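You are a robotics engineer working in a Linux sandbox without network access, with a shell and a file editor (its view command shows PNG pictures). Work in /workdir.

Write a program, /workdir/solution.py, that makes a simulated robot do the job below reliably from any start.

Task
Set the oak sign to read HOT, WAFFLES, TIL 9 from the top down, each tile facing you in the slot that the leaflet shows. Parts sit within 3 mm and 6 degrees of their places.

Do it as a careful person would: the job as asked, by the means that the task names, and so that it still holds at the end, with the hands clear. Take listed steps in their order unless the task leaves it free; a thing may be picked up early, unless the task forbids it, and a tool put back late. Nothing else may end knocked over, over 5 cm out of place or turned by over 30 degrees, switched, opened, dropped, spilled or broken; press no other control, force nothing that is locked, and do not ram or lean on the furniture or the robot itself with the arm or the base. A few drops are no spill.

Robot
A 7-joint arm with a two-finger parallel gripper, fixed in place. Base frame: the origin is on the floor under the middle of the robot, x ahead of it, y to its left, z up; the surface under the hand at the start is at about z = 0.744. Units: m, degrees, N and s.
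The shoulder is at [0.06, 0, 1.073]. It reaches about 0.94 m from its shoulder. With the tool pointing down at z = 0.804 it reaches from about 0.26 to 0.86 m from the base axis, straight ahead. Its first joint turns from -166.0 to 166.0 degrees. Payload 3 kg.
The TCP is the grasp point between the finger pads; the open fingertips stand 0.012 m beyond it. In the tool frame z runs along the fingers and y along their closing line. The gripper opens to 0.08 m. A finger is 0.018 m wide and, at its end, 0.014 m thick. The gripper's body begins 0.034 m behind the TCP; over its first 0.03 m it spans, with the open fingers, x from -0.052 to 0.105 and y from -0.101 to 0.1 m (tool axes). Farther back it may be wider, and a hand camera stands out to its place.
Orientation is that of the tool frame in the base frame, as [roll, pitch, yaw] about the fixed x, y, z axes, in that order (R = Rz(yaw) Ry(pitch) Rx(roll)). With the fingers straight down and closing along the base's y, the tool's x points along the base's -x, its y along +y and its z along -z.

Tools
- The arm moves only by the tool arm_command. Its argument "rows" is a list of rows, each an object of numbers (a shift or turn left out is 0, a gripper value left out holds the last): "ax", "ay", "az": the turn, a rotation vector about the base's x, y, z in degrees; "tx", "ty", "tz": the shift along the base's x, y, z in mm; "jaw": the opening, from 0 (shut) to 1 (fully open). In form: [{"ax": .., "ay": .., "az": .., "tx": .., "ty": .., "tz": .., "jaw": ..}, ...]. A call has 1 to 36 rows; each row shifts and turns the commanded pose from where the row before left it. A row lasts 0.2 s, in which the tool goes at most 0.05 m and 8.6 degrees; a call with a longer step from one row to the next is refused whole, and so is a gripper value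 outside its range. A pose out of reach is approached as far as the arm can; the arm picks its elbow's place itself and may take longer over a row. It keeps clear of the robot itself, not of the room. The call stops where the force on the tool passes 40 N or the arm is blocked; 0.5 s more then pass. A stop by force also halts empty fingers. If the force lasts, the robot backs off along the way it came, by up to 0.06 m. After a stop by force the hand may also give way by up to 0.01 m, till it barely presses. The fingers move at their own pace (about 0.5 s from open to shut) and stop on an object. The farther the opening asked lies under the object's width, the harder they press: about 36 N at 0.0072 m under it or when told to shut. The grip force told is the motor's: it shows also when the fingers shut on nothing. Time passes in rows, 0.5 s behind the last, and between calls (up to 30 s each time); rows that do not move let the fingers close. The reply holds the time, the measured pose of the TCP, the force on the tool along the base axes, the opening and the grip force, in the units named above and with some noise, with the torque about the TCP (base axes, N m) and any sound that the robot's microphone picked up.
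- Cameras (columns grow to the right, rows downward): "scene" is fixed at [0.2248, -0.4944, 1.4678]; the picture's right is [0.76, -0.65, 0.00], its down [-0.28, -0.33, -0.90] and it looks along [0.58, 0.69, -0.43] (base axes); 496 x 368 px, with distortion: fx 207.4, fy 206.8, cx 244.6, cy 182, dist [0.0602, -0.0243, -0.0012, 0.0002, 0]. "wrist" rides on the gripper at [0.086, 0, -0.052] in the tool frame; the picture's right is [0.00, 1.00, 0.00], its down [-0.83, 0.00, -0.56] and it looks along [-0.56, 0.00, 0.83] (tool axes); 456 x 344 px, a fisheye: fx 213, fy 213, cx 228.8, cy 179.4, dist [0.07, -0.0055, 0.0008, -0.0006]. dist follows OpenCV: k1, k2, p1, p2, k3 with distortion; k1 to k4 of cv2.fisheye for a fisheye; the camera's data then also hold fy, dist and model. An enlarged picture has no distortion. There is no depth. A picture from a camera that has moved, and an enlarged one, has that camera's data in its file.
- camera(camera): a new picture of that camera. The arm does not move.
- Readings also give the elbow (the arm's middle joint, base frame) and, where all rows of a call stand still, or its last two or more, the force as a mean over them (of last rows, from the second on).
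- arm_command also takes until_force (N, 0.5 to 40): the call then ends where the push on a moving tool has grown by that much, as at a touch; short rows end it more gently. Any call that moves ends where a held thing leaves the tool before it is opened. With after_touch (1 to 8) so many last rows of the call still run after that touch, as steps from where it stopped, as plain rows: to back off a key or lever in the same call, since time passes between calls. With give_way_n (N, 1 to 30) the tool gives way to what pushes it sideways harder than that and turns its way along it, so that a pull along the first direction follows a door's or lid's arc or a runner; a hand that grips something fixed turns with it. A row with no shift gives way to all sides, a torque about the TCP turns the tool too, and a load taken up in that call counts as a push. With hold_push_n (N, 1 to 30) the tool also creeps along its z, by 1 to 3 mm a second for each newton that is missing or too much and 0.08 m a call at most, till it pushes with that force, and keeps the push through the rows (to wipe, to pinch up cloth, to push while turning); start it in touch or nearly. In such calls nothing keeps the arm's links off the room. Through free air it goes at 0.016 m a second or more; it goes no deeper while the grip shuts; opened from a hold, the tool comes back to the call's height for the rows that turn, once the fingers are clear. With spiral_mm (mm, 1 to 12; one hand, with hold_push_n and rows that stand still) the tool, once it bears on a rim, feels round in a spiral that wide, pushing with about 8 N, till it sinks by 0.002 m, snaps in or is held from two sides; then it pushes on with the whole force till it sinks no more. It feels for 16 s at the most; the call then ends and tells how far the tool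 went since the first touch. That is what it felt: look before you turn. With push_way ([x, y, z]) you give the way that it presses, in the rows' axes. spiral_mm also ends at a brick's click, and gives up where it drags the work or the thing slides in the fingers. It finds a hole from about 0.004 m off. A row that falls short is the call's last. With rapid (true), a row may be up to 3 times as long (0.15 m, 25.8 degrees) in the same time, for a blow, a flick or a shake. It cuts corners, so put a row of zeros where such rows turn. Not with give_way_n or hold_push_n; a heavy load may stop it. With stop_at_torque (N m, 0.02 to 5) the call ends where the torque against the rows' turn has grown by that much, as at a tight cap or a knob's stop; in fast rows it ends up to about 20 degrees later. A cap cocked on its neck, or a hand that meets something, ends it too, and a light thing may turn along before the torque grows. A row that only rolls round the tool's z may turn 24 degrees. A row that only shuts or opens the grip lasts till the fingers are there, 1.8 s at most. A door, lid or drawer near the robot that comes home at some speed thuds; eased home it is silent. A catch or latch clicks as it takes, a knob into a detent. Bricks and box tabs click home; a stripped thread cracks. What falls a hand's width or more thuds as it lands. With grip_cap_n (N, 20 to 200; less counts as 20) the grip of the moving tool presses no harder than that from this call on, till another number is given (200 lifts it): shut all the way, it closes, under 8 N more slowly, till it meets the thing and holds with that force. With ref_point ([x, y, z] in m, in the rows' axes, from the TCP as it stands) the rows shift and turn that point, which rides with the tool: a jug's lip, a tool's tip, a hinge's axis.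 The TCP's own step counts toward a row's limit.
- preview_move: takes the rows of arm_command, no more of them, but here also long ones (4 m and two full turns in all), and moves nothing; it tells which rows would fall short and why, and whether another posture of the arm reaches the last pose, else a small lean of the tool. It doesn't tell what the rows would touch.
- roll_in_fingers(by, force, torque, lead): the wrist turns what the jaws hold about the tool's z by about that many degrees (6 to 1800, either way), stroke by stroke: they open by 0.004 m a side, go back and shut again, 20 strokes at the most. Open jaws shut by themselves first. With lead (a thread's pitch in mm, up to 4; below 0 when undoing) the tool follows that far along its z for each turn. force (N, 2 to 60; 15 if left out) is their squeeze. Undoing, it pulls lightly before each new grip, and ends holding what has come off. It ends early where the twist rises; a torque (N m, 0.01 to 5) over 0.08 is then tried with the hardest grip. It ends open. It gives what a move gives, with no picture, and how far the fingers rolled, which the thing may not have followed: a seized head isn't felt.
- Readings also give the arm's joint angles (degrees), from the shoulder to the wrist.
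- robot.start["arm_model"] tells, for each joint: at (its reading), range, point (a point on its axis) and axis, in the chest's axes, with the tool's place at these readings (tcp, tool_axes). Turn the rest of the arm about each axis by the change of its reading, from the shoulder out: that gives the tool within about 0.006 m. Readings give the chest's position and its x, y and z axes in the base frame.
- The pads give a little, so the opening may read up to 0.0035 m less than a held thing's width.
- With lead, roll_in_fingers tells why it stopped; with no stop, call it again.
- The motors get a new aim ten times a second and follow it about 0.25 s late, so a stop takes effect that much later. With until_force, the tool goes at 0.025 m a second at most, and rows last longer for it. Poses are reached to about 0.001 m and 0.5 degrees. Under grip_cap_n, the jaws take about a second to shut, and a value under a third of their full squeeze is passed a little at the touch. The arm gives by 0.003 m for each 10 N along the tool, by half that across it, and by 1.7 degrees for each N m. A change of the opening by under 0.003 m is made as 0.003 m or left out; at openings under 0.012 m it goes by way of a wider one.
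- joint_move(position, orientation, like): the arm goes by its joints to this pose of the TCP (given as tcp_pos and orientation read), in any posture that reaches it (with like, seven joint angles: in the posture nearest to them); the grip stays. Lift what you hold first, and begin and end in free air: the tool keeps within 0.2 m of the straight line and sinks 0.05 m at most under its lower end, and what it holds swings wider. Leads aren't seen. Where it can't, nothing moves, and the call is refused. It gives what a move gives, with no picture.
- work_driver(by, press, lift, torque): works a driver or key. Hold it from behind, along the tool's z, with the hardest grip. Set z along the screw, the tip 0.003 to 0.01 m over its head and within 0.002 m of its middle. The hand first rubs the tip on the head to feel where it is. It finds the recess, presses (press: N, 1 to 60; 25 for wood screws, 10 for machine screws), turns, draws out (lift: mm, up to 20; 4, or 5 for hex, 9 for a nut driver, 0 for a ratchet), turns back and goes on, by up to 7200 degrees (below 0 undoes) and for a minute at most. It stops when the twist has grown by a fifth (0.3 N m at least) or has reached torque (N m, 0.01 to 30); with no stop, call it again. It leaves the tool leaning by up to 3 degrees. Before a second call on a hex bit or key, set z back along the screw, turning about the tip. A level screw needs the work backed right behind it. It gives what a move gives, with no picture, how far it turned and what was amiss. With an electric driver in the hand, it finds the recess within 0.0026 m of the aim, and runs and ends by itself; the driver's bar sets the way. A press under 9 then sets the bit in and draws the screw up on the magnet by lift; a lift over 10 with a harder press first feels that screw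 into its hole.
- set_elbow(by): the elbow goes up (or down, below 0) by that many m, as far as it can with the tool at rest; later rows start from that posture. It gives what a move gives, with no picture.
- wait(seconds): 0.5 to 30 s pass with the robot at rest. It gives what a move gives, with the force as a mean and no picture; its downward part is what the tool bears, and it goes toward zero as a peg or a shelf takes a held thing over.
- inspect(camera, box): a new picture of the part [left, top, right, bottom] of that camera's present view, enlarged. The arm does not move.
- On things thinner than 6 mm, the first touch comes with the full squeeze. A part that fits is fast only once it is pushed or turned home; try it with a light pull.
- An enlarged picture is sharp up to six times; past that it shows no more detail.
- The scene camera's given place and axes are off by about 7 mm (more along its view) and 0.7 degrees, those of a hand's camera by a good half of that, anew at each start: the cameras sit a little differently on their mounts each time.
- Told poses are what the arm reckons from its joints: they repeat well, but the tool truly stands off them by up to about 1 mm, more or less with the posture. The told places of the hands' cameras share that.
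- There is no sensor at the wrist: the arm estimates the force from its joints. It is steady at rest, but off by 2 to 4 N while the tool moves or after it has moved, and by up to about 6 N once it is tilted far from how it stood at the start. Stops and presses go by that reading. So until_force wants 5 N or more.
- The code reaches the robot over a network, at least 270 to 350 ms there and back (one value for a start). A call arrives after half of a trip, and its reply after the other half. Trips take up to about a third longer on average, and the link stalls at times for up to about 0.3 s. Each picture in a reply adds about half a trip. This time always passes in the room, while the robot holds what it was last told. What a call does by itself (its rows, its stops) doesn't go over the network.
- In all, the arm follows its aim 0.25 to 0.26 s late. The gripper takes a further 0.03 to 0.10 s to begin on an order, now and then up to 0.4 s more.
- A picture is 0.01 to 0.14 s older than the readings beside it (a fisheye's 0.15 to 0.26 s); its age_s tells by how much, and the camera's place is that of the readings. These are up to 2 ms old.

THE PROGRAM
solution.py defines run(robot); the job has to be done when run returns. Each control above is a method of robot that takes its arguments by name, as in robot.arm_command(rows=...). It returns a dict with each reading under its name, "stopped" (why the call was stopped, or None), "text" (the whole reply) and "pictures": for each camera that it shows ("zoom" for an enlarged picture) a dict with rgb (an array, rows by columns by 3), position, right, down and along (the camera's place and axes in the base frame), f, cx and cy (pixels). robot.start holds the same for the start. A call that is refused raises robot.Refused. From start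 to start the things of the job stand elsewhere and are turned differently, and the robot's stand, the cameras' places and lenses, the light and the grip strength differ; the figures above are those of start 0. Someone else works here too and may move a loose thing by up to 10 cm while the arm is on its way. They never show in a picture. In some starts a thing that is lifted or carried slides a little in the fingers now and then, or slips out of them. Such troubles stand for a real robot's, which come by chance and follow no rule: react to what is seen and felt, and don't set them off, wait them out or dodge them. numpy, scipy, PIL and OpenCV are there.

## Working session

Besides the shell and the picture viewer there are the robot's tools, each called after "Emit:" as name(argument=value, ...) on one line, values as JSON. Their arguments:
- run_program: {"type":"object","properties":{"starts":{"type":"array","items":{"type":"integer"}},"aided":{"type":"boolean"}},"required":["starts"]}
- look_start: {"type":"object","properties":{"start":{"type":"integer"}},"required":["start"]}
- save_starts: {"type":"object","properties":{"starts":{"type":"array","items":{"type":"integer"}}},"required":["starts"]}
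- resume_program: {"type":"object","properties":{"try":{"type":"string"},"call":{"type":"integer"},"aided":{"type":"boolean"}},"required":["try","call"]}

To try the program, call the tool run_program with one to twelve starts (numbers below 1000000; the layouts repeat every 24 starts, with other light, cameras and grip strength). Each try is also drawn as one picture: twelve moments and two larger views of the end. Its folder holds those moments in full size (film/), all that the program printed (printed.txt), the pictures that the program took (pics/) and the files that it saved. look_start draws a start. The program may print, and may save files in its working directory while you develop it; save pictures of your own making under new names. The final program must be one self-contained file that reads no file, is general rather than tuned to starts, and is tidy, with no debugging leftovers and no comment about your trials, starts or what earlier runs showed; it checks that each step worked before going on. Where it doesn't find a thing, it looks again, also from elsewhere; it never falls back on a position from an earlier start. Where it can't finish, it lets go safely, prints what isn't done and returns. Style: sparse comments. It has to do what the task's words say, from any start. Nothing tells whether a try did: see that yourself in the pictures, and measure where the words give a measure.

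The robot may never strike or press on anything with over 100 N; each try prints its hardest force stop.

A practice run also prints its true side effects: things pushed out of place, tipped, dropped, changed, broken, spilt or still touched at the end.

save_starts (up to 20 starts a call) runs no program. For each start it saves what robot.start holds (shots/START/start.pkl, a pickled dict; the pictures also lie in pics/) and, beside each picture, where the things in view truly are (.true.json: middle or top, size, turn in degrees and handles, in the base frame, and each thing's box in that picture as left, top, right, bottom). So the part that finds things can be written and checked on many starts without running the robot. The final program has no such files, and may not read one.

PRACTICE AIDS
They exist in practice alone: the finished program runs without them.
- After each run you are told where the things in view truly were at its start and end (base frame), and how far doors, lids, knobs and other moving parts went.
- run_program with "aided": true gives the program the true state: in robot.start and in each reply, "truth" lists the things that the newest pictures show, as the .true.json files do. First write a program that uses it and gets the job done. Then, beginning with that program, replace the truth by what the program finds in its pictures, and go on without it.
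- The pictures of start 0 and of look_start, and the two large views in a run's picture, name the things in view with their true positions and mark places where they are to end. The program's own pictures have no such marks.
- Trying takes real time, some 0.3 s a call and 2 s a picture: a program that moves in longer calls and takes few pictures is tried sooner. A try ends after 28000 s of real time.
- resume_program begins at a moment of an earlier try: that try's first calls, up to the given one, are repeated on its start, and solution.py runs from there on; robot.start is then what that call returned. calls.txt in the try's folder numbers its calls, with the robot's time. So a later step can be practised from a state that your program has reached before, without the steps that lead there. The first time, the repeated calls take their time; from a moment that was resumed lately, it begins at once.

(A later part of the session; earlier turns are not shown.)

```bash
cd /workdir && cat src/a_geom.py src/b_vision.py
```

```text
"""Sets the oak sign to HOT / WAFFLES / TIL 9, row by row from the top.

Lengths are in metres, angles in degrees, and poses are 4x4 matrices in the base frame.
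"""
from contextlib import suppress
from dataclasses import dataclass, field
from functools import cache, partial
from itertools import chain, product

import cv2
import numpy as np
from numpy.linalg import inv, norm
from scipy.ndimage import map_coordinates
from scipy.optimize import minimize
from scipy.spatial import ConvexHull
from scipy.spatial.transform import Rotation

SIGN = ("  HOT  ", "WAFFLES", " TIL 9 ")  # slot by slot, as on the leaflet
WANTED = {slot: letter for slot, letter in enumerate("".join(SIGN)) if letter != " "}


class Trouble(Exception):
    """A step that did not work."""


# ---------------------------------------------------------------- geometry

def shift(x=0.0, y=0.0, z=0.0):
    pose = np.eye(4)
    pose[:3, 3] = x, y, z
    return pose


def turn(axes, angles):
    pose = np.eye(4)
    pose[:3, :3] = Rotation.from_euler(axes, angles, degrees=True).as_matrix()
    return pose


def level(x, y, z, yaw):
    return shift(x, y, z) @ turn("z", yaw)


def shifts(moves):
    poses = np.tile(np.eye(4), (len(moves), 1, 1))
    poses[:, :np.shape(moves)[1], 3] = moves
    return poses


def square(span, step):
    """A level grid of points round the origin."""
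    line = step * np.arange(-round(span / step), round(span / step) + 1)
    return np.stack(np.meshgrid(line, line, [0.0], indexing="ij"), -1)[:, :, 0]


def apply(pose, points):
    return np.asarray(points) @ pose[:3, :3].T + pose[:3, 3]


def unit(v):
    return v / np.maximum(norm(v, axis=-1, keepdims=True), 1e-12)


def dot(a, b):
    return (a * b).sum(-1)


def bearing(v):
    return np.degrees(np.arctan2(v[..., 1], v[..., 0]))


def wrap(angle):
    return (angle + 180) % 360 - 180


def difference(a, b):
    """Shift and rotation vector that lead from pose a to pose b."""
    return b[:3, 3] - a[:3, 3], Rotation.from_matrix(b[:3, :3] @ a[:3, :3].T).as_rotvec(degrees=True)


def blend(a, b, share):
    move, rotation = difference(a, b)
    pose = shift(*(a[:3, 3] + share * move))
    pose[:3, :3] = Rotation.from_rotvec(share * rotation, degrees=True).as_matrix() @ a[:3, :3]
    return pose


def apart(a, b, lever=0.1):
    move, rotation = difference(a, b)
    return np.hypot(norm(move), lever * np.radians(norm(rotation)))


class Boxes:
    """A set of oriented boxes."""

    def __init__(self, frames=(), halves=()):
        self.frames = np.reshape(frames, (-1, 4, 4))
        self.halves = np.reshape(halves, (-1, 3))

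    @classmethod
    def spanning(cls, *spans):
        spans = np.reshape(spans, (-1, 3, 2))
        return cls([shift(*middle) for middle in spans.mean(2)], np.ptp(spans, axis=2) / 2)

    def __add__(self, other):
        return Boxes(np.r_[self.frames, other.frames], np.r_[self.halves, other.halves])

    def at(self, pose):
        return Boxes(pose @ self.frames, self.halves)

    def grown(self, margin):
        return Boxes(self.frames, self.halves + margin)

    def local(self, points):
        axes = self.frames[:, :3, :3]
        flat = points @ axes.transpose(1, 0, 2).reshape(3, -1)
        return flat.reshape(*points.shape[:-1], len(axes), 3) - np.einsum("bi,bij->bj", self.frames[:, :3, 3], axes)

    def distance(self, points):
        return norm(np.maximum(abs(self.local(points)) - self.halves, 0), axis=-1)

    def corners(self):
        signs = np.array(list(product((-1, 1), repeat=3)))
        return np.concatenate([apply(frame, signs * half) for frame, half in zip(self.frames, self.halves)])

    def top(self, points):
        """Height of the highest box over or under each point; for level boxes."""
        over = (abs(self.local(points)) <= self.halves)[..., :2].all(-1)
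        return (over * (self.frames[:, 2, 3] + self.halves[:, 2])).max(-1)

    def first_hit(self, eye, points):
        """At what share of the way from the eye to each point a box is met."""
        start = self.local(np.asarray(eye))
        ray = self.local(points) - start
        ray[abs(ray) < 1e-9] = 1e-9
        a, b = (-self.halves - start) / ray, (self.halves - start) / ray
        enter, leave = np.minimum(a, b).max(-1), np.maximum(a, b).min(-1)
        return np.where((enter < leave) & (leave > 0), enter, np.inf).min(-1, initial=np.inf)

    def hide(self, eye, points):
        return self.first_hit(eye, points) < 1

    def gap(self, poses, other, far=0.03):
        """Least distance to the other boxes for each pose of this set (separating axes)."""
        frames = poses[:, None] @ self.frames
        near = other.distance(frames[..., :3, 3]) - norm(self.halves, axis=1)[:, None] < far
        n, i, j = np.nonzero(near)
        a, b = frames[n, i], other.frames[j]
        axes_a, axes_b = a[:, :3, :3].transpose(0, 2, 1), b[:, :3, :3].transpose(0, 2, 1)
        crossed = np.cross(axes_a[:, :, None], axes_b[:, None]).reshape(-1, 9, 3)
        axes = unit(np.concatenate([axes_a, axes_b, crossed + 1e-7], axis=1))
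        gaps = (abs(dot(axes, (b - a)[:, None, :3, 3]))
                - dot(abs(axes @ a[:, :3, :3]), self.halves[i, None])
                - dot(abs(axes @ b[:, :3, :3]), other.halves[j, None]))
        least = np.full(len(poses), far)
        np.minimum.at(least, n, gaps.max(1))
        return least


# ---------------------------------------------------------------- the things
# Each thing's frame has x to its right, y to its back and z up from its foot.

TILE_THICK, TILE_HEIGHT, TAB, CHAMFER = 0.007, 0.059, 0.012, 0.0007
TILE_BODY = Boxes.spanning((-0.0188, 0.0188, -0.0035, 0.0035, TAB, TILE_HEIGHT))
TILE = TILE_BODY + Boxes.spanning((-0.013, 0.013, -0.0035, 0.0035, 0, TAB + 0.003))
TILE_MIDDLE = shift(z=0.032)
SLOT_HALF = (0.0135, 0.004)
SHEET = shift(0, -0.0965, 0.002) @ turn("x", 62)
LEAFLET = (Boxes.spanning((-0.21, 0.21, 0, 0.298, -0.003, 0)).at(SHEET)
           + Boxes.spanning((-0.21, 0.21, -0.0965, 0.0965, 0, 0.004), (-0.17, 0.17, 0, 0.07, 0, 0.17)))
FACINGS = (1, -1)


@dataclass(eq=False)
class Tile:
    letter: str = "?"
    facing: int = 1  # -1 if it faces its holder's back
    likeness: dict = field(default_factory=dict)  # (facing, letter) -> best match so far

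    def note(self, facing, matches):
        for letter, match in matches.items():
            self.likeness[facing, letter] = max(match, self.likeness.get((facing, letter), -1))
        if matches:
            second, first = sorted(self.likeness, key=self.likeness.get)[-2:]
            if self.likeness[first] > max(0.8, self.likeness[second] + 0.05):
                self.facing, self.letter = first

    def is_blank(self, facing):
        return max((match for (side, _), match in self.likeness.items() if side == facing), default=1) < 0.6


class Holder:
    """A wooden body with slots: the stand or a rack."""

    def __init__(self, name, body, mouths, pitches, depth, symmetry):
        self.name, self.body, self.pitches, self.depth, self.symmetry = name, body, pitches, depth, symmetry
        self.mouths = np.array(mouths)
        self.tiles = {}
        self.pose = self.home = None

    def seat(self, slot, facing=1):
        return shift(*self.mouths[slot]) @ shift(z=-self.depth) @ np.diag([facing, facing, 1, 1])

    def look_alikes(self, pose):
        """The poses one slot to either side of this one."""
        return [pose @ shift(*np.multiply(side, pitch)) for pitch in self.pitches for side in (-1, 1)]

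    def tile_boxes(self, without=None):
        return sum((TILE_BODY.at(self.seat(s)) for s in self.tiles if s != without), Boxes())

    def boxes(self, without=None):
        return self.body + self.tile_boxes(without)


def is_seated(pose, seat):
    foot, top = apply(inv(seat) @ pose, [(0, 0, 0), (0, 0, TILE_HEIGHT)])
    return norm(foot) < 0.0035 and norm(top[:2]) < 0.005


def new_stand():
    body = Boxes.spanning(*[(-0.168, 0.168, 0.025 - 0.05 * row, 0.075, 0, 0.104 - 0.042 * row) for row in range(3)])
    mouths = [(0.044 * column, 0.038 - 0.05 * row, 0.104 - 0.042 * row) for row in range(3) for column in range(-3, 4)]
    return Holder("stand", body, mouths, [(0.044, 0)], 0.012, 360)


def new_rack():
    mouths = [(0.056 * column, -0.07 * row, 0.0188) for row in (-1, 0, 1) for column in (-1, 0, 1)]
    body = Boxes.spanning((-0.0847, 0.0847, -0.088, 0.088, 0, 0.0188))
    rack = Holder("rack", body, mouths, [(0.056, 0), (0, 0.07)], 0.0128, 180)
    rack.tiles = {slot: Tile() for slot in range(9)}
    return rack


# ---------------------------------------------------------------- the robot's shape

SHOULDER = np.array([0.06, 0.0, 1.073])
UPPER_ARM, FOREARM, ELBOW_OFFSET, WRIST_OFFSET, TOOL_LENGTH = 0.316, 0.384, 0.0825, 0.088, 0.207
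STRETCH = 0.713  # shoulder to wrist, a little short of a straight arm
ROLL_MIDDLE, ROLL_RANGE = -45.0, 160.0
FINGERTIP, FULL_OPENING = 0.012, 0.08
DOWN = turn("x", 180)
PALM = Boxes.spanning((-0.019, 0.019, -0.101, 0.101, -0.045, -0.034), (-0.025, 0.025, -0.104, 0.104, -0.07, -0.04),
                      (-0.032, 0.032, -0.104, 0.104, -0.13, -0.06), (-0.052, -0.02, -0.03, 0.03, -0.08, -0.043))
CAMERA = (Boxes.spanning((-0.0125, 0.0125, -0.0125, 0.0125, -0.024, 0)).at(shift(0.086, 0, -0.052) @ turn("y", -34))
          + Boxes.spanning((0.02, 0.09, -0.008, 0.008, -0.09, -0.06)))


def fingers(opening):
    y = opening / 2
    one = Boxes.spanning((-0.009, 0.009, y, y + 0.0145, -0.007, FINGERTIP), (-0.0105, 0.0105, y + 0.007, y + 0.0265, -0.04, -0.006))
    return one + one.at(turn("z", 180))


def hand(opening):
    return PALM + CAMERA + fingers(opening)


def width(held):
    """The opening at which the fingers hold a tile that has this pose in the tool's frame."""
    return np.ptp(TILE.at(held).corners()[:, 1])


def squared(held):
    """The pose in the tool's frame that a tile takes when the fingers shut on it."""
    middle = held @ shift(z=TILE_HEIGHT / 2)
    axis = middle[:3, abs(middle[1, :3]).argmax()]
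    rotation = unit(np.cross(axis, [0, np.sign(axis[1]), 0])) * np.arccos(min(abs(axis[1]), 1))
    middle[:3, :3], middle[1, 3] = Rotation.from_rotvec(rotation).as_matrix() @ middle[:3, :3], 0
    return middle @ shift(z=-TILE_HEIGHT / 2)


def radius(points):
    return norm((points - SHOULDER)[..., :2], axis=-1)


def azimuth(points):
    return bearing(points - SHOULDER)


def polar(pose):
    """A tool pose as heading, radius, height, spin, and lean to the side and inward."""
    heading = azimuth(pose[:3, 3])
    axes = (turn("z", -heading) @ pose)[:3, :3]
    lean = unit(np.cross([0, 0, -1], axes[:, 2])) * np.degrees(np.arccos(min(-axes[2, 2], 1)))
    spin = bearing(Rotation.from_rotvec(-lean, degrees=True).apply(axes[:, 0]))
    return np.array([heading, radius(pose[:3, 3]), pose[2, 3], wrap(spin + 135) - 135, *lean[:2]])


def from_polar(values):
    heading, reach, height, spin, *lean = np.reshape(values, (-1, 6)).T
    turned, spun = (Rotation.from_rotvec(np.outer(angle, [0, 0, 1]), degrees=True) for angle in (heading, spin))
    leaned = Rotation.from_rotvec(np.c_[lean[0], lean[1], 0 * spin], degrees=True)
    poses = np.tile(np.eye(4), (len(heading), 1, 1))
    poses[:, :3, :3] = (turned * leaned * spun).as_matrix()
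    poses[:, :3, 3] = turned.apply(np.c_[reach, 0 * reach, height]) + [*SHOULDER[:2], 0]
    return poses @ DOWN


class Posture:
    """The elbow-up postures for an array of tool poses."""

    def __init__(self, tools):
        x, z = tools[:, :3, 0], tools[:, :3, 2]
        up = np.array([0, 0, 1.0])
        flange = tools[:, :3, 3] - TOOL_LENGTH * z - SHOULDER
        a, b = np.hypot(UPPER_ARM, ELBOW_OFFSET), np.hypot(FOREARM, ELBOW_OFFSET)
        fore = ahead = unit(flange * [1, 1, 0])
        for _ in range(5):
            forward = unit(np.cross(z, np.cross(up, ahead)))
            aside = np.cross(z, forward)
            out = unit(np.maximum(dot(fore, forward), 0.3)[:, None] * forward + dot(fore, aside)[:, None] * aside)
            wrist = flange - WRIST_OFFSET * out
            ahead = unit(wrist * [1, 1, 0])
            self.stretch = norm(wrist, axis=1)
            d = np.clip(self.stretch, 0.1, a + b - 1e-6)[:, None]
            slope = np.arccos(wrist[:, 2] / self.stretch)[:, None]
            upper = slope - np.arccos((a * a + d * d - b * b) / (2 * a * d))
            lower = slope + np.arccos((b * b + d * d - a * a) / (2 * b * d)) + np.arctan2(ELBOW_OFFSET, FOREARM)
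            fore = ahead * np.sin(lower) + up * np.cos(lower)
        elbow = a * (ahead * np.sin(upper) + up * np.cos(upper))
        left, hinge = np.cross(up, ahead), np.cross(out, z)
        bend = np.degrees(np.arctan2(dot(fore, out), dot(fore, z)))
        self.roll = wrap(np.degrees(np.arctan2(dot(np.cross(x, out), z), -dot(out, x))) - ROLL_MIDDLE)
        self.elbow = SHOULDER + elbow
        self.possible = ((self.stretch <= STRETCH) & (self.stretch > 0.26) & (abs(self.roll) <= ROLL_RANGE)
                         & (bend > -22) & (bend < 150) & (abs(dot(fore, hinge)) < 0.2) & (z[:, 2] < -0.55))
        balls = [(wrist, 0.052), (wrist + 0.08 * hinge, 0.052), (wrist - 0.18 * fore + 0.05 * hinge, 0.05)]
        balls += [(flange + t * z, 0.049) for t in (-0.03, 0.02, 0.065)]
        balls += [(wrist - t * fore + 0.085 * hinge, 0.042) for t in (0.06, 0.12)]
        balls += [(wrist - t * fore, 0.065) for t in (0.22, 0.275, 0.33)]
        balls += [(elbow + t * left, 0.068) for t in (-0.055, 0, 0.055)] + [(0.75 * elbow, 0.055)]
        self.balls = SHOULDER + np.stack([middle for middle, _ in balls], axis=1)
        self.radii = np.array([size for _, size in balls])


def clearance(tools, shape, obstacles):
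    """Room left round the hand and arm at each tool pose; -1 where the arm cannot take it."""
    tools = np.reshape(tools, (-1, 4, 4))
    posture = Posture(tools)
    room = np.full(len(tools), -1.0)
    ok = posture.possible
    if ok.any():
        arm = (obstacles.distance(posture.balls[ok]).min(-1) - posture.radii).min(-1)
        room[ok] = np.minimum(arm, shape.gap(tools[ok], obstacles))
    return room


def within_reach(tools):
    """The poses, drawn in toward the shoulder where they lie too far out."""
    tools = np.array(tools).reshape(-1, 4, 4)
    for _ in range(3):
        excess = np.maximum(Posture(tools).stretch - STRETCH + 0.0005, 0)
        tools[:, :2, 3] -= 1.05 * excess[:, None] * unit(tools[:, :2, 3] - SHOULDER[:2])
    return tools


# ---------------------------------------------------------------- pictures

class View:
    """A picture and its camera."""

    def __init__(self, picture, tool=None, opening=FULL_OPENING):
        self.picture, self.tool, self.opening = picture, tool, opening
        self.camera = shift(*picture["position"])
        axes = np.c_[picture["right"], picture["down"], picture["along"]]
        self.camera[:3, :3] = Rotation.from_matrix(axes).as_matrix()
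        self.rgb = cv2.GaussianBlur(np.asarray(picture["rgb"], np.float32), (0, 0), 0.7)
< truncated lines 368-565 >
...d in np.diag(spread)], axis=1)
        change = np.zeros(len(spread))
        for scale in reach * np.array([1, 0.5, 0.3, 0.2, 0.2]):
            weighted = slopes.T * (trust / (1 + ((miss + slopes @ change) / scale) ** 2))
            firmness = weighted @ slopes + np.eye(len(spread))
            change = -np.linalg.solve(firmness, weighted @ miss + values / spread)
        values = values + change * spread
    good = exists & (abs(misses(values)) < 1.2)
    return Fit(values, good.sum() / max(len(good), 1), good.sum())


def fit_holder(holder, guess, views, others=Boxes(), height_doubt=0.001, reaches=(10, 7, 5, 3, 2)):
    def part(view):
        return (view, lambda v: holder_edges(holder, guess @ level(*v), view, others),
                lambda v: inv(view.camera) @ guess @ level(*v))

    fit = fit_edges([part(view) for view in views], (0.02, 0.02, height_doubt, 10), reaches)
    return guess @ level(*fit.values), fit


def pad_edges(opening):
    y = opening / 2
    one = np.concatenate([edge((0.00875, y + 0.002, 0.0098), (0.00875, y + 0.007, 0.0098), (0, 0, 1), spacing=0.0004),
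                          edge((0.00875, y + 0.0095, -0.004), (0.00875, y + 0.0095, 0.008), (0, 1, 0), spacing=0.0004),
                          edge((0.007, y + 0.0086, -0.0053), (-0.007, y + 0.0086, -0.0053), (0, 1, 0), spacing=0.0004),
                          edge((-0.00875, y + 0.0015, -0.0053), (-0.00875, y + 0.007, -0.0053), (0, 0, -1), spacing=0.0004)])
    return np.r_[one, one * [1, -1, 1, 1, -1, 1, 1, -1, 1, 1]]


def fit_mount(mount, stand, views):
    """Finds how the camera sits on the hand, from the finger pads and the stand as the views show them."""
    def seated(v):
        return mount @ shift(*v[:3]) @ turn("xyz", np.r_[v, 0, 0, 0][3:6])

    def pads(view):
        return view, lambda v: pad_edges(view.opening), lambda v: inv(seated(v))

    def slots(view):
        return (view, lambda v: holder_edges(stand, pose, view, Boxes()),
                lambda v: inv(view.tool @ seated(v)) @ pose @ level(*v[6:]))

    tries = [fit_edges([pads(view) for view in views], [0.005] * 3, (10, 6, 3, 2), start)
             for start in product((-0.005, 0, 0.005), (-0.005, 0, 0.005), (-0.004, 0.004))]
    mount = seated(max(tries, key=lambda fit: fit.share).values)
    for view in views:
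        view.camera = view.tool @ mount
    pose, _ = fit_holder(stand, stand.pose, views, height_doubt=0.02)
    fit = fit_edges([part(view) for view in views for part in (pads, slots)],
                    [0.003] * 3 + [0.5] * 3 + [0.01] * 3 + [3], (5, 3, 2, 2))
    return seated(fit.values), pose @ level(*fit.values[6:]), fit


# ---------------------------------------------------------------- a loose tile

TILE_POINTS = np.array([(x, 0, z) for x in np.linspace(-0.016, 0.016, 5) for z in np.linspace(0.003, 0.056, 8)
                        if z > TAB or abs(x) < 0.013]) - TILE_MIDDLE[:3, 3]


def fit_tile(guess, views, spread, solid=Boxes(), dark=Boxes(), pivot=TILE_MIDDLE, reaches=(8, 5, 3, 2)):
    """Fits a tile's outline where nothing solid hides it and nothing dark stands behind it."""
    def pose(v):
        return guess @ pivot @ shift(*v[:3]) @ turn("xyz", v[3:]) @ inv(pivot)

    def edges(view, v):
        eye = apply(inv(pose(v)), view.eye)
        rim = against_backdrop(outline(TILE, eye, spacing=0.001), eye, TILE + dark.at(inv(pose(v))), 1)
        rim[:, 9] = 0.5
        return rim[view.shows(apply(pose(v), rim[:, :3]), solid)]

    fit = fit_edges([(view, partial(edges, view), lambda v, view=view: inv(view.camera) @ pose(v)) for view in views],
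                    spread, reaches)
    return pose(fit.values), fit


def fit_slip(guess, view, dark, spread):
    """Fits a tile held by its faces, and so seen edge on, by its tip and by the light on its top corner."""
    pivot = shift(*apply(inv(guess) @ view.tool, [0, 0, 0.005]))
    side = np.sign(apply(inv(guess), view.eye)[0])
    corner = edge((side * 0.0188, -0.0025, 0.0584), (side * 0.0188, 0.0025, 0.0584), (-side, 0, 1), spacing=0.0005)

    def pose(v):
        return guess @ pivot @ shift(v[0], 0, v[1]) @ turn("y", v[2]) @ inv(pivot)

    def edges(v):
        eye = apply(inv(pose(v)), view.eye)
        tip = outline(TILE, eye, spacing=0.0005)
        tip = against_backdrop(tip[(abs(tip[:, 4]) > 0.9) & (tip[:, 2] < 0.02)], eye, TILE + dark.at(inv(pose(v))), 1)
        tip[:, :3] -= CHAMFER * tip[:, 6:9]
        return np.r_[tip, corner]

    fit = fit_edges([(view, edges, lambda v: inv(view.camera) @ pose(v))], spread, (45, 20, 8, 3))
    return pose(fit.values), fit


def bare_table(view, middle, ground, dark):
    points = square(0.25, 0.015).reshape(-1, 3) + [*middle[:2], ground.top(np.zeros(3)) + 0.004]
    return points[view.shows(points, ground.grown(0.003) + dark)]


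def dark_spots(views, middle, span, ground, dark):
    """Dark patches of a tile's size on the ground, the likeliest first."""
    points = square(span, 0.005) + middle
    points[..., 2] = ground.top(points) + 0.005
    total, seen = 0.0, 0.3
    for view in views:
        shown = view.shows(points, ground + dark.grown(0.002))
        shade = view.shade(points, bare_table(view, middle, ground, dark))
        shade = cv2.morphologyEx(np.where(shown, shade, np.float32(0.9)), cv2.MORPH_OPEN, np.ones((3, 3)))
        backdrop = cv2.morphologyEx(shade, cv2.MORPH_CLOSE, np.ones((17, 17)))
        total, seen = total + shown * np.clip((np.minimum(backdrop - 0.15, 0.75) - shade) / 0.2, 0, 1), seen + shown
    darkness = np.float32(total / seen)
    score = cv2.GaussianBlur(darkness, (0, 0), 2.5) - cv2.GaussianBlur(darkness, (0, 0), 12)
    score -= 0.7 * norm((points - middle)[..., :2], axis=-1) * score
    spots = []
    while len(spots) < 3 and score.max() > 0.12:
        spots.append(points[np.unravel_index(score.argmax(), score.shape)])
        score[norm((points - spots[-1])[..., :2], axis=-1) < 0.06] = 0
    return spots


def tile_matcher(view, spot, ground, dark):
    """A function that tells how well tiles with their middles at given poses cover what is dark round the spot."""
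    distance, ahead = norm(spot - view.eye), unit(spot - view.eye)
    frame = shift(*view.eye)
    across = unit(np.cross(view.camera[:3, 1], ahead))
    frame[:3, :3] = np.c_[across, np.cross(ahead, across), ahead]
    patch = apply(frame, square(0.09, 0.001) + [0, 0, distance])
    shade = view.shade(patch, bare_table(view, spot, ground, dark))
    shade = cv2.morphologyEx(shade, cv2.MORPH_OPEN, cv2.getStructuringElement(cv2.MORPH_ELLIPSE, (9, 9)))
    telling = view.shows(patch) & np.isinf(dark.grown(0.002).first_hit(view.eye, patch))
    evidence = cv2.GaussianBlur(telling * np.clip((0.68 - shade) / 0.12, -1, 1), (0, 0), 2)
    depth = distance * ground.first_hit(view.eye, patch)

    def match(poses, points):
        local = apply(inv(frame), points)
        cells = tuple(np.moveaxis(np.clip(1000 * distance * local[..., :2] / local[..., 2:] + 90.5, 0, 180).astype(int), -1, 0))
        return (evidence[cells] * (local[..., 2] < depth[cells] + 0.01)).mean(1) * (abs(poses[:, :3, 1] @ ahead) + 0.2)

    return match


def find_tile(views, spot, ground, dark):
    """The pose, however it lies or leans, of a tile near the spot, and the share of its outline that is seen."""
    matchers = [tile_matcher(view, spot, ground, dark) for view in views]
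    random = np.random.default_rng(0)

    def scores(poses):
        points = TILE_POINTS @ poses[:, :3, :3].transpose(0, 2, 1) + poses[:, None, :3, 3]
        height = points[..., 2] - ground.top(points)
        unlikely = 60 * np.clip(0.002 - height, 0, 0.01).mean(1) + 10 * np.maximum(height.min(1) - 0.008, 0)
        return np.mean([match(poses, points) for match in matchers], axis=0) - unlikely

    def shaken(poses, size):
        change = shifts(random.normal(0, size, (len(poses), 3)))
        change[:, :3, :3] = Rotation.from_rotvec(random.normal(0, 45 * size, (len(poses), 3))).as_matrix()
        return poses @ change

    poses = shifts(spot + random.normal([0, 0, 0.012], 0.014, (4000, 3)))
    poses[:, :3, :3] = Rotation.from_quat(random.normal(size=(4000, 4))).as_matrix()
    poses[:1000, :3, :3] = Rotation.from_euler("xz", [(90, yaw) for yaw in random.uniform(0, 360, 1000)], degrees=True).as_matrix()
    poses[:1000, 2, 3] = ground.top(poses[:1000, :3, 3]) + TILE_THICK / 2
    first = scores(poses)
    poses = poses[np.r_[np.argsort(-first[:1000])[:10], 1000 + np.argsort(-first[1000:])[:40]]]
    for size in np.geomspace(0.005, 0.0007, 12):
        family = np.concatenate([poses, shaken(np.tile(poses, (24, 1, 1)), size)])
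        poses = family.reshape(25, -1, 4, 4)[scores(family).reshape(25, -1).argmax(0), range(len(poses))]
    guesses = []
    for pose in poses[np.argsort(-scores(poses))]:
        twins = (pose, pose @ turn("z", 180))
        if len(guesses) < 8 and all(apart(twin, other, 0.03) > 0.006 for twin, other in product(twins, guesses)):
            guesses += [pose, pose @ turn("y", 180) @ shift(z=0.003)]
    solid = ground.grown(-0.002)
    fits = [fit_tile(guess @ inv(TILE_MIDDLE), views, [0.004] * 3 + [8] * 3, solid, dark) for guess in guesses]
    cover = scores(np.array([pose @ TILE_MIDDLE for pose, _ in fits]))
    pose, fit = fits[np.argmax(cover + [fit.share for _, fit in fits])]
    middle = (pose @ TILE_MIDDLE)[:3, 3]
    lying = ground.top(middle) + TILE_THICK / 2
    if abs(pose[2, 1]) > 0.995 and abs(middle[2] - lying) < 0.003:
        flat = level(*middle[:2], lying, bearing(pose[:3, 2]) + 90) @ turn("x", 90) @ inv(TILE_MIDDLE)
        pose, fit = fit_tile(flat, views, [0.002, 1e-5, 0.002, 0.01, 3, 0.01], solid, dark, reaches=(4, 3, 2))
    return pose, fit.share * (fit.count > 80) * (cover.max() > 0.15)


# ---------------------------------------------------------------- print: the leaflet and the letters

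def leaflet_print():
    """Points on the sheet and how light they are."""
    sheet = np.ones((298, 420), np.float32)
    patches = [(0.7, -66, 66, 139, 180), (0.7, 72, 193, 159, 208), (0.65, -190, -75, 28, 82), (0.55, -195, -17, 275, 293),
               (0.55, 71, 198, 121, 135), (0.65, -198, -72, 120, 138), (0.6, -93, 80, 246, 267), (0.75, 85, 198, 256, 268),
               (0.3, -32, 35, 190, 217), (0.3, 82, 182, 197, 217), (0.4, -174, -100, 50, 68), (0.2, 76, 199, 34, 89),
               (0.2, -189, -132, 168, 220), (0.2, -132, -76, 161, 214), (0.2, -54, 3, 43, 97), (0.2, 3, 60, 36, 91)]
    for shade, left, right, bottom, top in patches:
        sheet[bottom:top, 210 + left:210 + right] = shade
    rows, columns = np.mgrid[9:298:14, 7:420:14]
    points = np.stack([columns - 210, rows, 0 * rows], -1) / 1000
    return apply(SHEET, points), cv2.GaussianBlur(sheet, (0, 0), 3)[rows, columns]


def correlation(a, b):
    a, b = a - a.mean(), b - b.mean()
    return (a * b).sum() / max(norm(a) * norm(b), 1e-9)


def fit_leaflet(views, middle, span):
    """The leaflet's pose and how well its print matches in the best view."""
    points, shades = leaflet_print()
    layers = [(row[0, 2], row[:, :2], shade - shades.mean()) for row, shade in zip(points, shades)]
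    points, shades = points.reshape(-1, 3), shades.ravel()
    images = [np.log(cv2.GaussianBlur(view.light, (0, 0), 1.5) + 15) for view in views]
    best = None, 0.0
    for guess in sweep(views, View.contrast, layers, middle, span, np.arange(0, 360, 5.0), step=0.01):
        usable = []
        for view, image in zip(views, images):
            shown = view.shows(apply(guess, points))
            if shown.mean() > 0.45 and unit(apply(inv(guess @ SHEET @ shift(y=0.15)), view.eye))[2] > 0.2:
                usable.append((view, image, shown))

        def matches(v):
            placed = apply(guess @ level(v[0] / 100, v[1] / 100, 0, 2 * v[2]), points)
            return np.array([correlation(sample(image, view.project(placed[shown])), shades[shown])
                             for view, image, shown in usable])

        if usable:
            v = minimize(lambda v: -(matches(v) ** 3).sum(), np.zeros(3), method="Nelder-Mead",
                         options={"initial_simplex": np.r_[np.eye(3), -np.ones((1, 3)) / 2], "xatol": 0.03, "fatol": 0.01}).x
            if matches(v).max() > best[1]:
                best = guess @ level(v[0] / 100, v[1] / 100, 0, 2 * v[2]), matches(v).max()
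    return best


def draw_glyphs():
    """Each character as a picture of two pixels to the millimetre, from strokes about its middle."""
    def arc(x, y, rx, ry, start, end):
        angles = np.radians(np.linspace(start, end, 20))
        return list(zip(x + rx * np.cos(angles), y + ry * np.sin(angles)))

    six = [arc(0, -6, 7, 7, 0, 360), [(-7, -5), (-5, 4), (3, 13.5)]]
    strokes = {
        "A": [[(-12, -15), (0, 14), (12, -15)], [(-7, -6), (7, -6)]],
        "E": [[(8, 13), (-6, 13), (-6, -13), (8, -13)], [(-6, 0), (7, 0)]],
        "F": [[(7, 13), (-6, 13), (-6, -15)], [(-6, 0), (6, 0)]],
        "H": [[(-10, -15), (-10, 15)], [(10, -15), (10, 15)], [(-10, 0), (10, 0)]],
        "I": [[(0, -15), (0, 15)]],
        "L": [[(-6, 15), (-6, -13), (8, -13)]],
        "M": [[(-12, -15), (-12, 15), (0, -2), (12, 15), (12, -15)]],
        "O": [arc(0, 0, 13, 13, 0, 360)],
        "P": [[(-7, -15), (-7, 13)] + arc(1, 6.5, 6.5, 6.5, 90, -90) + [(-7, 0)]],
        "S": [arc(0.5, 7, 7, 6, 40, 240) + arc(-0.5, -7, 7, 6, 60, -145)],
        "T": [[(-11, 13), (11, 13)], [(0, 13), (0, -15)]],
        "W": [[(-13, 15), (-6.5, -12), (0, 13), (6.5, -12), (13, 15)]],
        "6": six,
        "9": [[(-x, -y) for x, y in line] for line in six],
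    }
    glyphs = {}
    for letter, lines in strokes.items():
        image = np.zeros((76, 64), np.uint8)
        cv2.polylines(image, [np.int32(np.array(line) * [2, -2] + [32, 38]) for line in lines], False, 255, 9)
        image[:7] = image[-7:] = 0
        glyphs[letter] = cv2.GaussianBlur(np.float32(image), (0, 0), 1.8)
    return glyphs


GLYPHS = draw_glyphs()
FACE = np.stack(np.meshgrid(np.arange(-38, 38) / 2000, [-TILE_THICK / 2], 0.036 - np.arange(-45, 45) / 2000), -1)[0].transpose(1, 0, 2)
FACE_CORNERS = np.array([(x, -0.0045, z) for x in (-0.013, 0, 0.013) for z in (0.022, 0.05)])


def shows_face(view, pose, others):
    turned_to_eye = unit(apply(inv(pose), view.eye) - FACE.mean((0, 1)))[1] < -0.25
    return turned_to_eye and view.shows(apply(pose, FACE_CORNERS), others).all()


def read_face(view, pose, others):
    """How much the front of a tile at this pose looks like each character; empty if it is not in sight."""
    if not shows_face(view, pose, others):
        return {}
    face = sample(view.light - np.maximum(view.yellow, 0), view.project(apply(pose, FACE)))
    dark, bright = np.percentile(face[14:-14, 10:-10], (20, 92))
    printed = np.clip((bright + 10) / (dark + 10) - 1, 0, 0.5) / 0.5
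    return {letter: printed * cv2.matchTemplate(np.float32(face), glyph, cv2.TM_CCOEFF_NORMED).max()
            for letter, glyph in GLYPHS.items()}
```

```bash
cd /workdir && sed -n 1,215p src/b_vision.py
```

```text
# ---------------------------------------------------------------- pictures

class View:
    """A picture and its camera."""

    def __init__(self, picture, tool=None, opening=FULL_OPENING):
        self.picture, self.tool, self.opening = picture, tool, opening
        self.camera = shift(*picture["position"])
        axes = np.c_[picture["right"], picture["down"], picture["along"]]
        self.camera[:3, :3] = Rotation.from_matrix(axes).as_matrix()
        self.rgb = cv2.GaussianBlur(np.asarray(picture["rgb"], np.float32), (0, 0), 0.7)
        red, green, blue = np.moveaxis(self.rgb, 2, 0)
        self.light = 0.5 * red + 0.4 * green + 0.1 * blue
        self.yellow = np.minimum(red, green) - blue
        self.held = Boxes()

    @property
    def eye(self):
        return self.camera[:3, 3]

    def pixels(self, points):
        """Where points, given in the camera's frame, lie in the picture."""
        p = self.picture
        ahead = points[..., 2:] > 0.02
        ray = points[..., :2] / np.where(ahead, points[..., 2:], 1)
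        r = np.maximum(norm(ray, axis=-1, keepdims=True), 1e-9)
        if p.get("model") == "fisheye":
            angle = np.arctan(r)
            ray = ray / r * angle * np.polyval([*p["dist"][::-1], 1], angle ** 2)
        elif "dist" in p:
            ray = ray * np.polyval([p["dist"][1], p["dist"][0], 1], np.minimum(r, 1.7) ** 2)
        return np.where(ahead, ray * [p["f"], p.get("fy", p["f"])] + [p["cx"] - 0.5, p["cy"] - 0.5], -99.0)

    def project(self, points):
        return self.pixels(apply(inv(self.camera), points))

    def frames(self, pixels, border=3):
        size = np.array(self.light.shape[::-1])
        inside = ((pixels >= border) & (pixels < size - 1 - border)).all(-1)
        if self.picture.get("model") == "fisheye":
            inside &= norm(pixels - size / 2, axis=-1) < 0.5 * size[0]
        return inside

    def hand(self):
        return Boxes() if self.tool is None else (PALM + fingers(self.opening).grown(0.001) + self.held).at(self.tool)

    def shows(self, points, others=Boxes()):
        shown = self.frames(self.project(points))
        shown[shown] = ~(self.hand() + others).hide(self.eye, points[shown])
        return shown

    def wood(self):
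        """1 on wood, 0 off it, and undecided on what is as dark as a tile."""
        tint = self.yellow / (self.light + 15)
        middle = np.median(self.light)
        wood = np.clip((tint - np.median(tint[(self.light > middle) & (tint < 0.15)]) - 0.08) / 0.08, 0, 1)
        return np.where(self.light < 0.45 * middle, np.maximum(wood, 0.5), wood)

    def shade(self, points, table):
        """How light the points look against the given points of the table's top; wood counts as light."""
        pixels, table = self.project(points), self.project(table)
        light, yellow = (np.median(sample(image, table) if len(table) else image) for image in (self.light, self.yellow))
        shade = sample(self.light, pixels) / light
        return np.float32(np.minimum(shade + 3 * np.maximum((sample(self.yellow, pixels) - shade * yellow) / light - 0.1, 0), 1))

    def contrast(self):
        shade = np.log(self.light + 15)
        return np.clip(shade - cv2.GaussianBlur(shade, (0, 0), 14), -0.25, 0.25)


def sample(image, pixels):
    return map_coordinates(image, [pixels[..., 1], pixels[..., 0]], order=1, mode="nearest")


def sweep(views, feature, layers, middle, span, yaws, others=Boxes(), step=0.007):
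    """Best places on the table for a pattern, given as (height, points, weights) for each layer."""
    rim = int(max(norm(points, axis=1).max() for _, points, _ in layers) / step) + 2
    half = int(span / step)
    ground = square(step * (half + rim), step) + middle
    images = [feature(view) for view in views]
    maps = []
    for height, _, _ in layers:
        points = ground + [0, 0, height]
        total, seen = 0.0, 0.3
        for view, image in zip(views, images):
            shown = view.shows(points[::2, ::2], others).repeat(2, 0).repeat(2, 1)[:len(ground), :len(ground)]
            total, seen = total + shown * sample(image, view.project(points)), seen + shown
        maps.append(np.float32(total / seen))
    scores = np.zeros((len(yaws), 2 * half + 1, 2 * half + 1), np.float32)
    for score, yaw in zip(scores, yaws):
        for image, (_, points, weights) in zip(maps, layers):
            cells = np.rint(points @ turn("z", yaw)[:2, :2].T / step).astype(int) + rim
            for (i, j), weight in zip(cells, np.float32(weights)):
                score += weight * image[i:i + len(score), j:j + len(score)]
    places = []
    for _ in range(6):
        k, i, j = np.unravel_index(scores.argmax(), scores.shape)
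        places.append(level(*ground[i + rim, j + rim], yaws[k]))
        scores[abs(wrap(yaws - yaws[k])) < 14, max(i - 4, 0):i + 5, max(j - 4, 0):j + 5] = -np.inf
    return places


def likely_places(holder, views, middle, span, others=Boxes()):
    layers = []
    for frame, half in zip(holder.body.frames, holder.body.halves):
        grid = np.mgrid[-0.2:0.2:0.01, -0.2:0.2:0.01].reshape(2, -1).T + 0.005
        beyond = (abs(grid) - half[:2]).max(1)
        inner, ring = (beyond < -0.002) & (beyond > -0.035), (beyond > 0.002) & (beyond < 0.023)
        weights = inner / inner.sum() - ring / ring.sum()
        layers.append((2 * half[2] - 0.005, grid[inner | ring] + frame[:2, 3], weights[inner | ring]))
    return sweep(views, View.wood, layers, middle, span, np.arange(0, holder.symmetry, 4.0), others)


# ---------------------------------------------------------------- fitting edges
# An edge point is a row: place (3), tangent (3), way to the brighter side (3), and how it is told:
# 0 by light, 1 by colour, 0.5 by both.

def edge(a, b, brighter, by_colour=0, spacing=0.004):
    a, b = np.asarray(a, float), np.asarray(b, float)
    count = max(3, int(norm(b - a) / spacing))
    points = a + np.linspace(0, 1, count + 2)[1:-1, None] * (b - a)
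    return np.c_[points, np.tile([*unit(b - a), *brighter, by_colour], (count, 1))]


def outline(boxes, eye, wooden=False, spacing=0.004):
    """Silhouette of the boxes; those that are not wooden are dark and have rounded edges."""
    rounding = 0.0 if wooden else 0.001
    edges = [np.zeros((0, 10))]
    for frame, half, seen_from in zip(boxes.frames, boxes.halves - rounding, boxes.local(eye)):
        for k, side_i, side_j in product(range(3), (-1, 1), (-1, 1)):
            i, j = (k + 1) % 3, (k + 2) % 3
            if (side_i * seen_from[i] > half[i]) == (side_j * seen_from[j] > half[j]):
                continue
            corner = side_i * half[i] * frame[:3, i] + side_j * half[j] * frame[:3, j]
            out = unit(np.cross(frame[:3, k], frame[:3, 3] + corner - eye))
            out *= np.sign(out @ corner)
            middle, along = frame[:3, 3] + corner + rounding * out, half[k] * frame[:3, k]
            edges.append(edge(middle - along, middle + along, -out if wooden else out, wooden, spacing))
    return np.concatenate(edges)


def slot_edges(mouths):
    x, y = SLOT_HALF
    one = np.concatenate([e for s in (-1, 1) for e in (edge((-x, s * y, 0), (x, s * y, 0), (0, s, 0)),
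                                                      edge((s * x, -y, 0), (s * x, y, 0), (s, 0, 0)))])
    return np.concatenate([one[:0]] + [one + np.r_[mouth, np.zeros(7)] for mouth in mouths])


def against_backdrop(edges, eye, boxes, side):
    """The edge points that have none of the boxes before or behind them on one side."""
    beside = edges[:, :3] + side * 0.0012 * edges[:, 6:9]
    return edges[~boxes.hide(eye, eye + 5 * (beside - eye))]


def holder_edges(holder, pose, view, others):
    eye = apply(inv(pose), view.eye)
    tiles = holder.tile_boxes()
    rim = against_backdrop(outline(holder.body, eye, wooden=True, spacing=0.007), eye, holder.body, -1)
    empty = [mouth for slot, mouth in enumerate(holder.mouths) if slot not in holder.tiles]
    wooden = np.r_[rim, slot_edges(empty)]
    dark = against_backdrop(outline(tiles, eye), eye, tiles, 1)
    edges = np.r_[wooden[~tiles.grown(0.001).hide(eye, wooden[:, :3])], dark[~holder.body.grown(0.0015).hide(eye, dark[:, :3])]]
    return edges[view.shows(apply(pose, edges[:, :3]), others + holder.body.grown(-0.0005).at(pose))]


def find_edges(view, relative, edges, reach):
    """For each edge point: the matching pixel within reach along its normal, the normal, and whether there is one."""
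    points = edges[:, :3]
    pixels = view.pixels(apply(relative, points))
    normal = unit(view.pixels(apply(relative, points + 1e-4 * edges[:, 3:6])) - pixels)[:, ::-1] * [-1, 1]
    normal *= np.sign(dot(view.pixels(apply(relative, points + 1e-4 * edges[:, 6:9])) - pixels, normal))[:, None]
    steps = np.arange(-reach - 1.5, reach + 1.6, 0.5)
    line = pixels[:, None] + steps[:, None] * normal[:, None]
    light = sample(view.light, line)
    profile = (edges[:, 9:] < 1) * light + (edges[:, 9:] > 0) * 1.5 * sample(view.yellow, line)
    slope = profile[:, 4:] - profile[:, :-4]
    strength = (slope / (light[:, 2:-2] + 20))[:, 1:-1]
    peak = (slope[:, 1:-1] >= slope[:, :-2]) & (slope[:, 1:-1] > slope[:, 2:]) & (strength > 0.07)
    merit = peak * np.sqrt(abs(strength)) * np.exp(-0.7 * (steps[3:-3] / reach) ** 2)
    rows, best = np.arange(len(edges)), merit.argmax(1)
    before, at, after = (slope[rows, best + k] for k in range(3))
    offset = steps[3:-3][best] + 0.25 * np.clip((after - before) / np.maximum(2 * at - before - after, 1e-6), -1, 1)
    return pixels + offset[:, None] * normal, normal, peak.any(1)


@dataclass
class Fit:
    values: np.ndarray
    share: float  # of the expected edge points, those that were found in place
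    count: int


def fit_edges(parts, spread, reaches, start=None):
    """Adjusts values until the parts, each (view, edges(values), pose in the camera(values)), match their pictures."""
    spread = np.array(spread, float)
    values = np.zeros(len(spread)) if start is None else np.array(start, float)
    for stage, reach in enumerate(reaches):
        if stage % 2 == 0:
            edges = [edges_at(values) for _, edges_at, _ in parts]
        found = [find_edges(view, place(values), e, reach) for (view, _, place), e in zip(parts, edges)]
        exists = np.concatenate([f[2] for f in found])
        trust = exists * np.where(np.concatenate(edges)[:, 9] == 1, 1.0 if reach > 4 else 0.3, 1.0)

        def misses(v):
            return np.concatenate([dot(view.pixels(apply(place(v), e[:, :3])) - pixels, normal)
                                   for (view, _, place), e, (pixels, normal, _) in zip(parts, edges, found)])

        miss = misses(values)
        slopes = np.stack([(misses(values + 1e-3 * d) - miss) / 1e-3 for d in np.diag(spread)], axis=1)
        change = np.zeros(len(spread))
        for scale in reach * np.array([1, 0.5, 0.3, 0.2, 0.2]):
            weighted = slopes.T * (trust / (1 + ((miss + slopes @ change) / scale) ** 2))
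            firmness = weighted @ slopes + np.eye(len(spread))
            change = -np.linalg.solve(firmness, weighted @ miss + values / spread)
        values = values + change * spread
```

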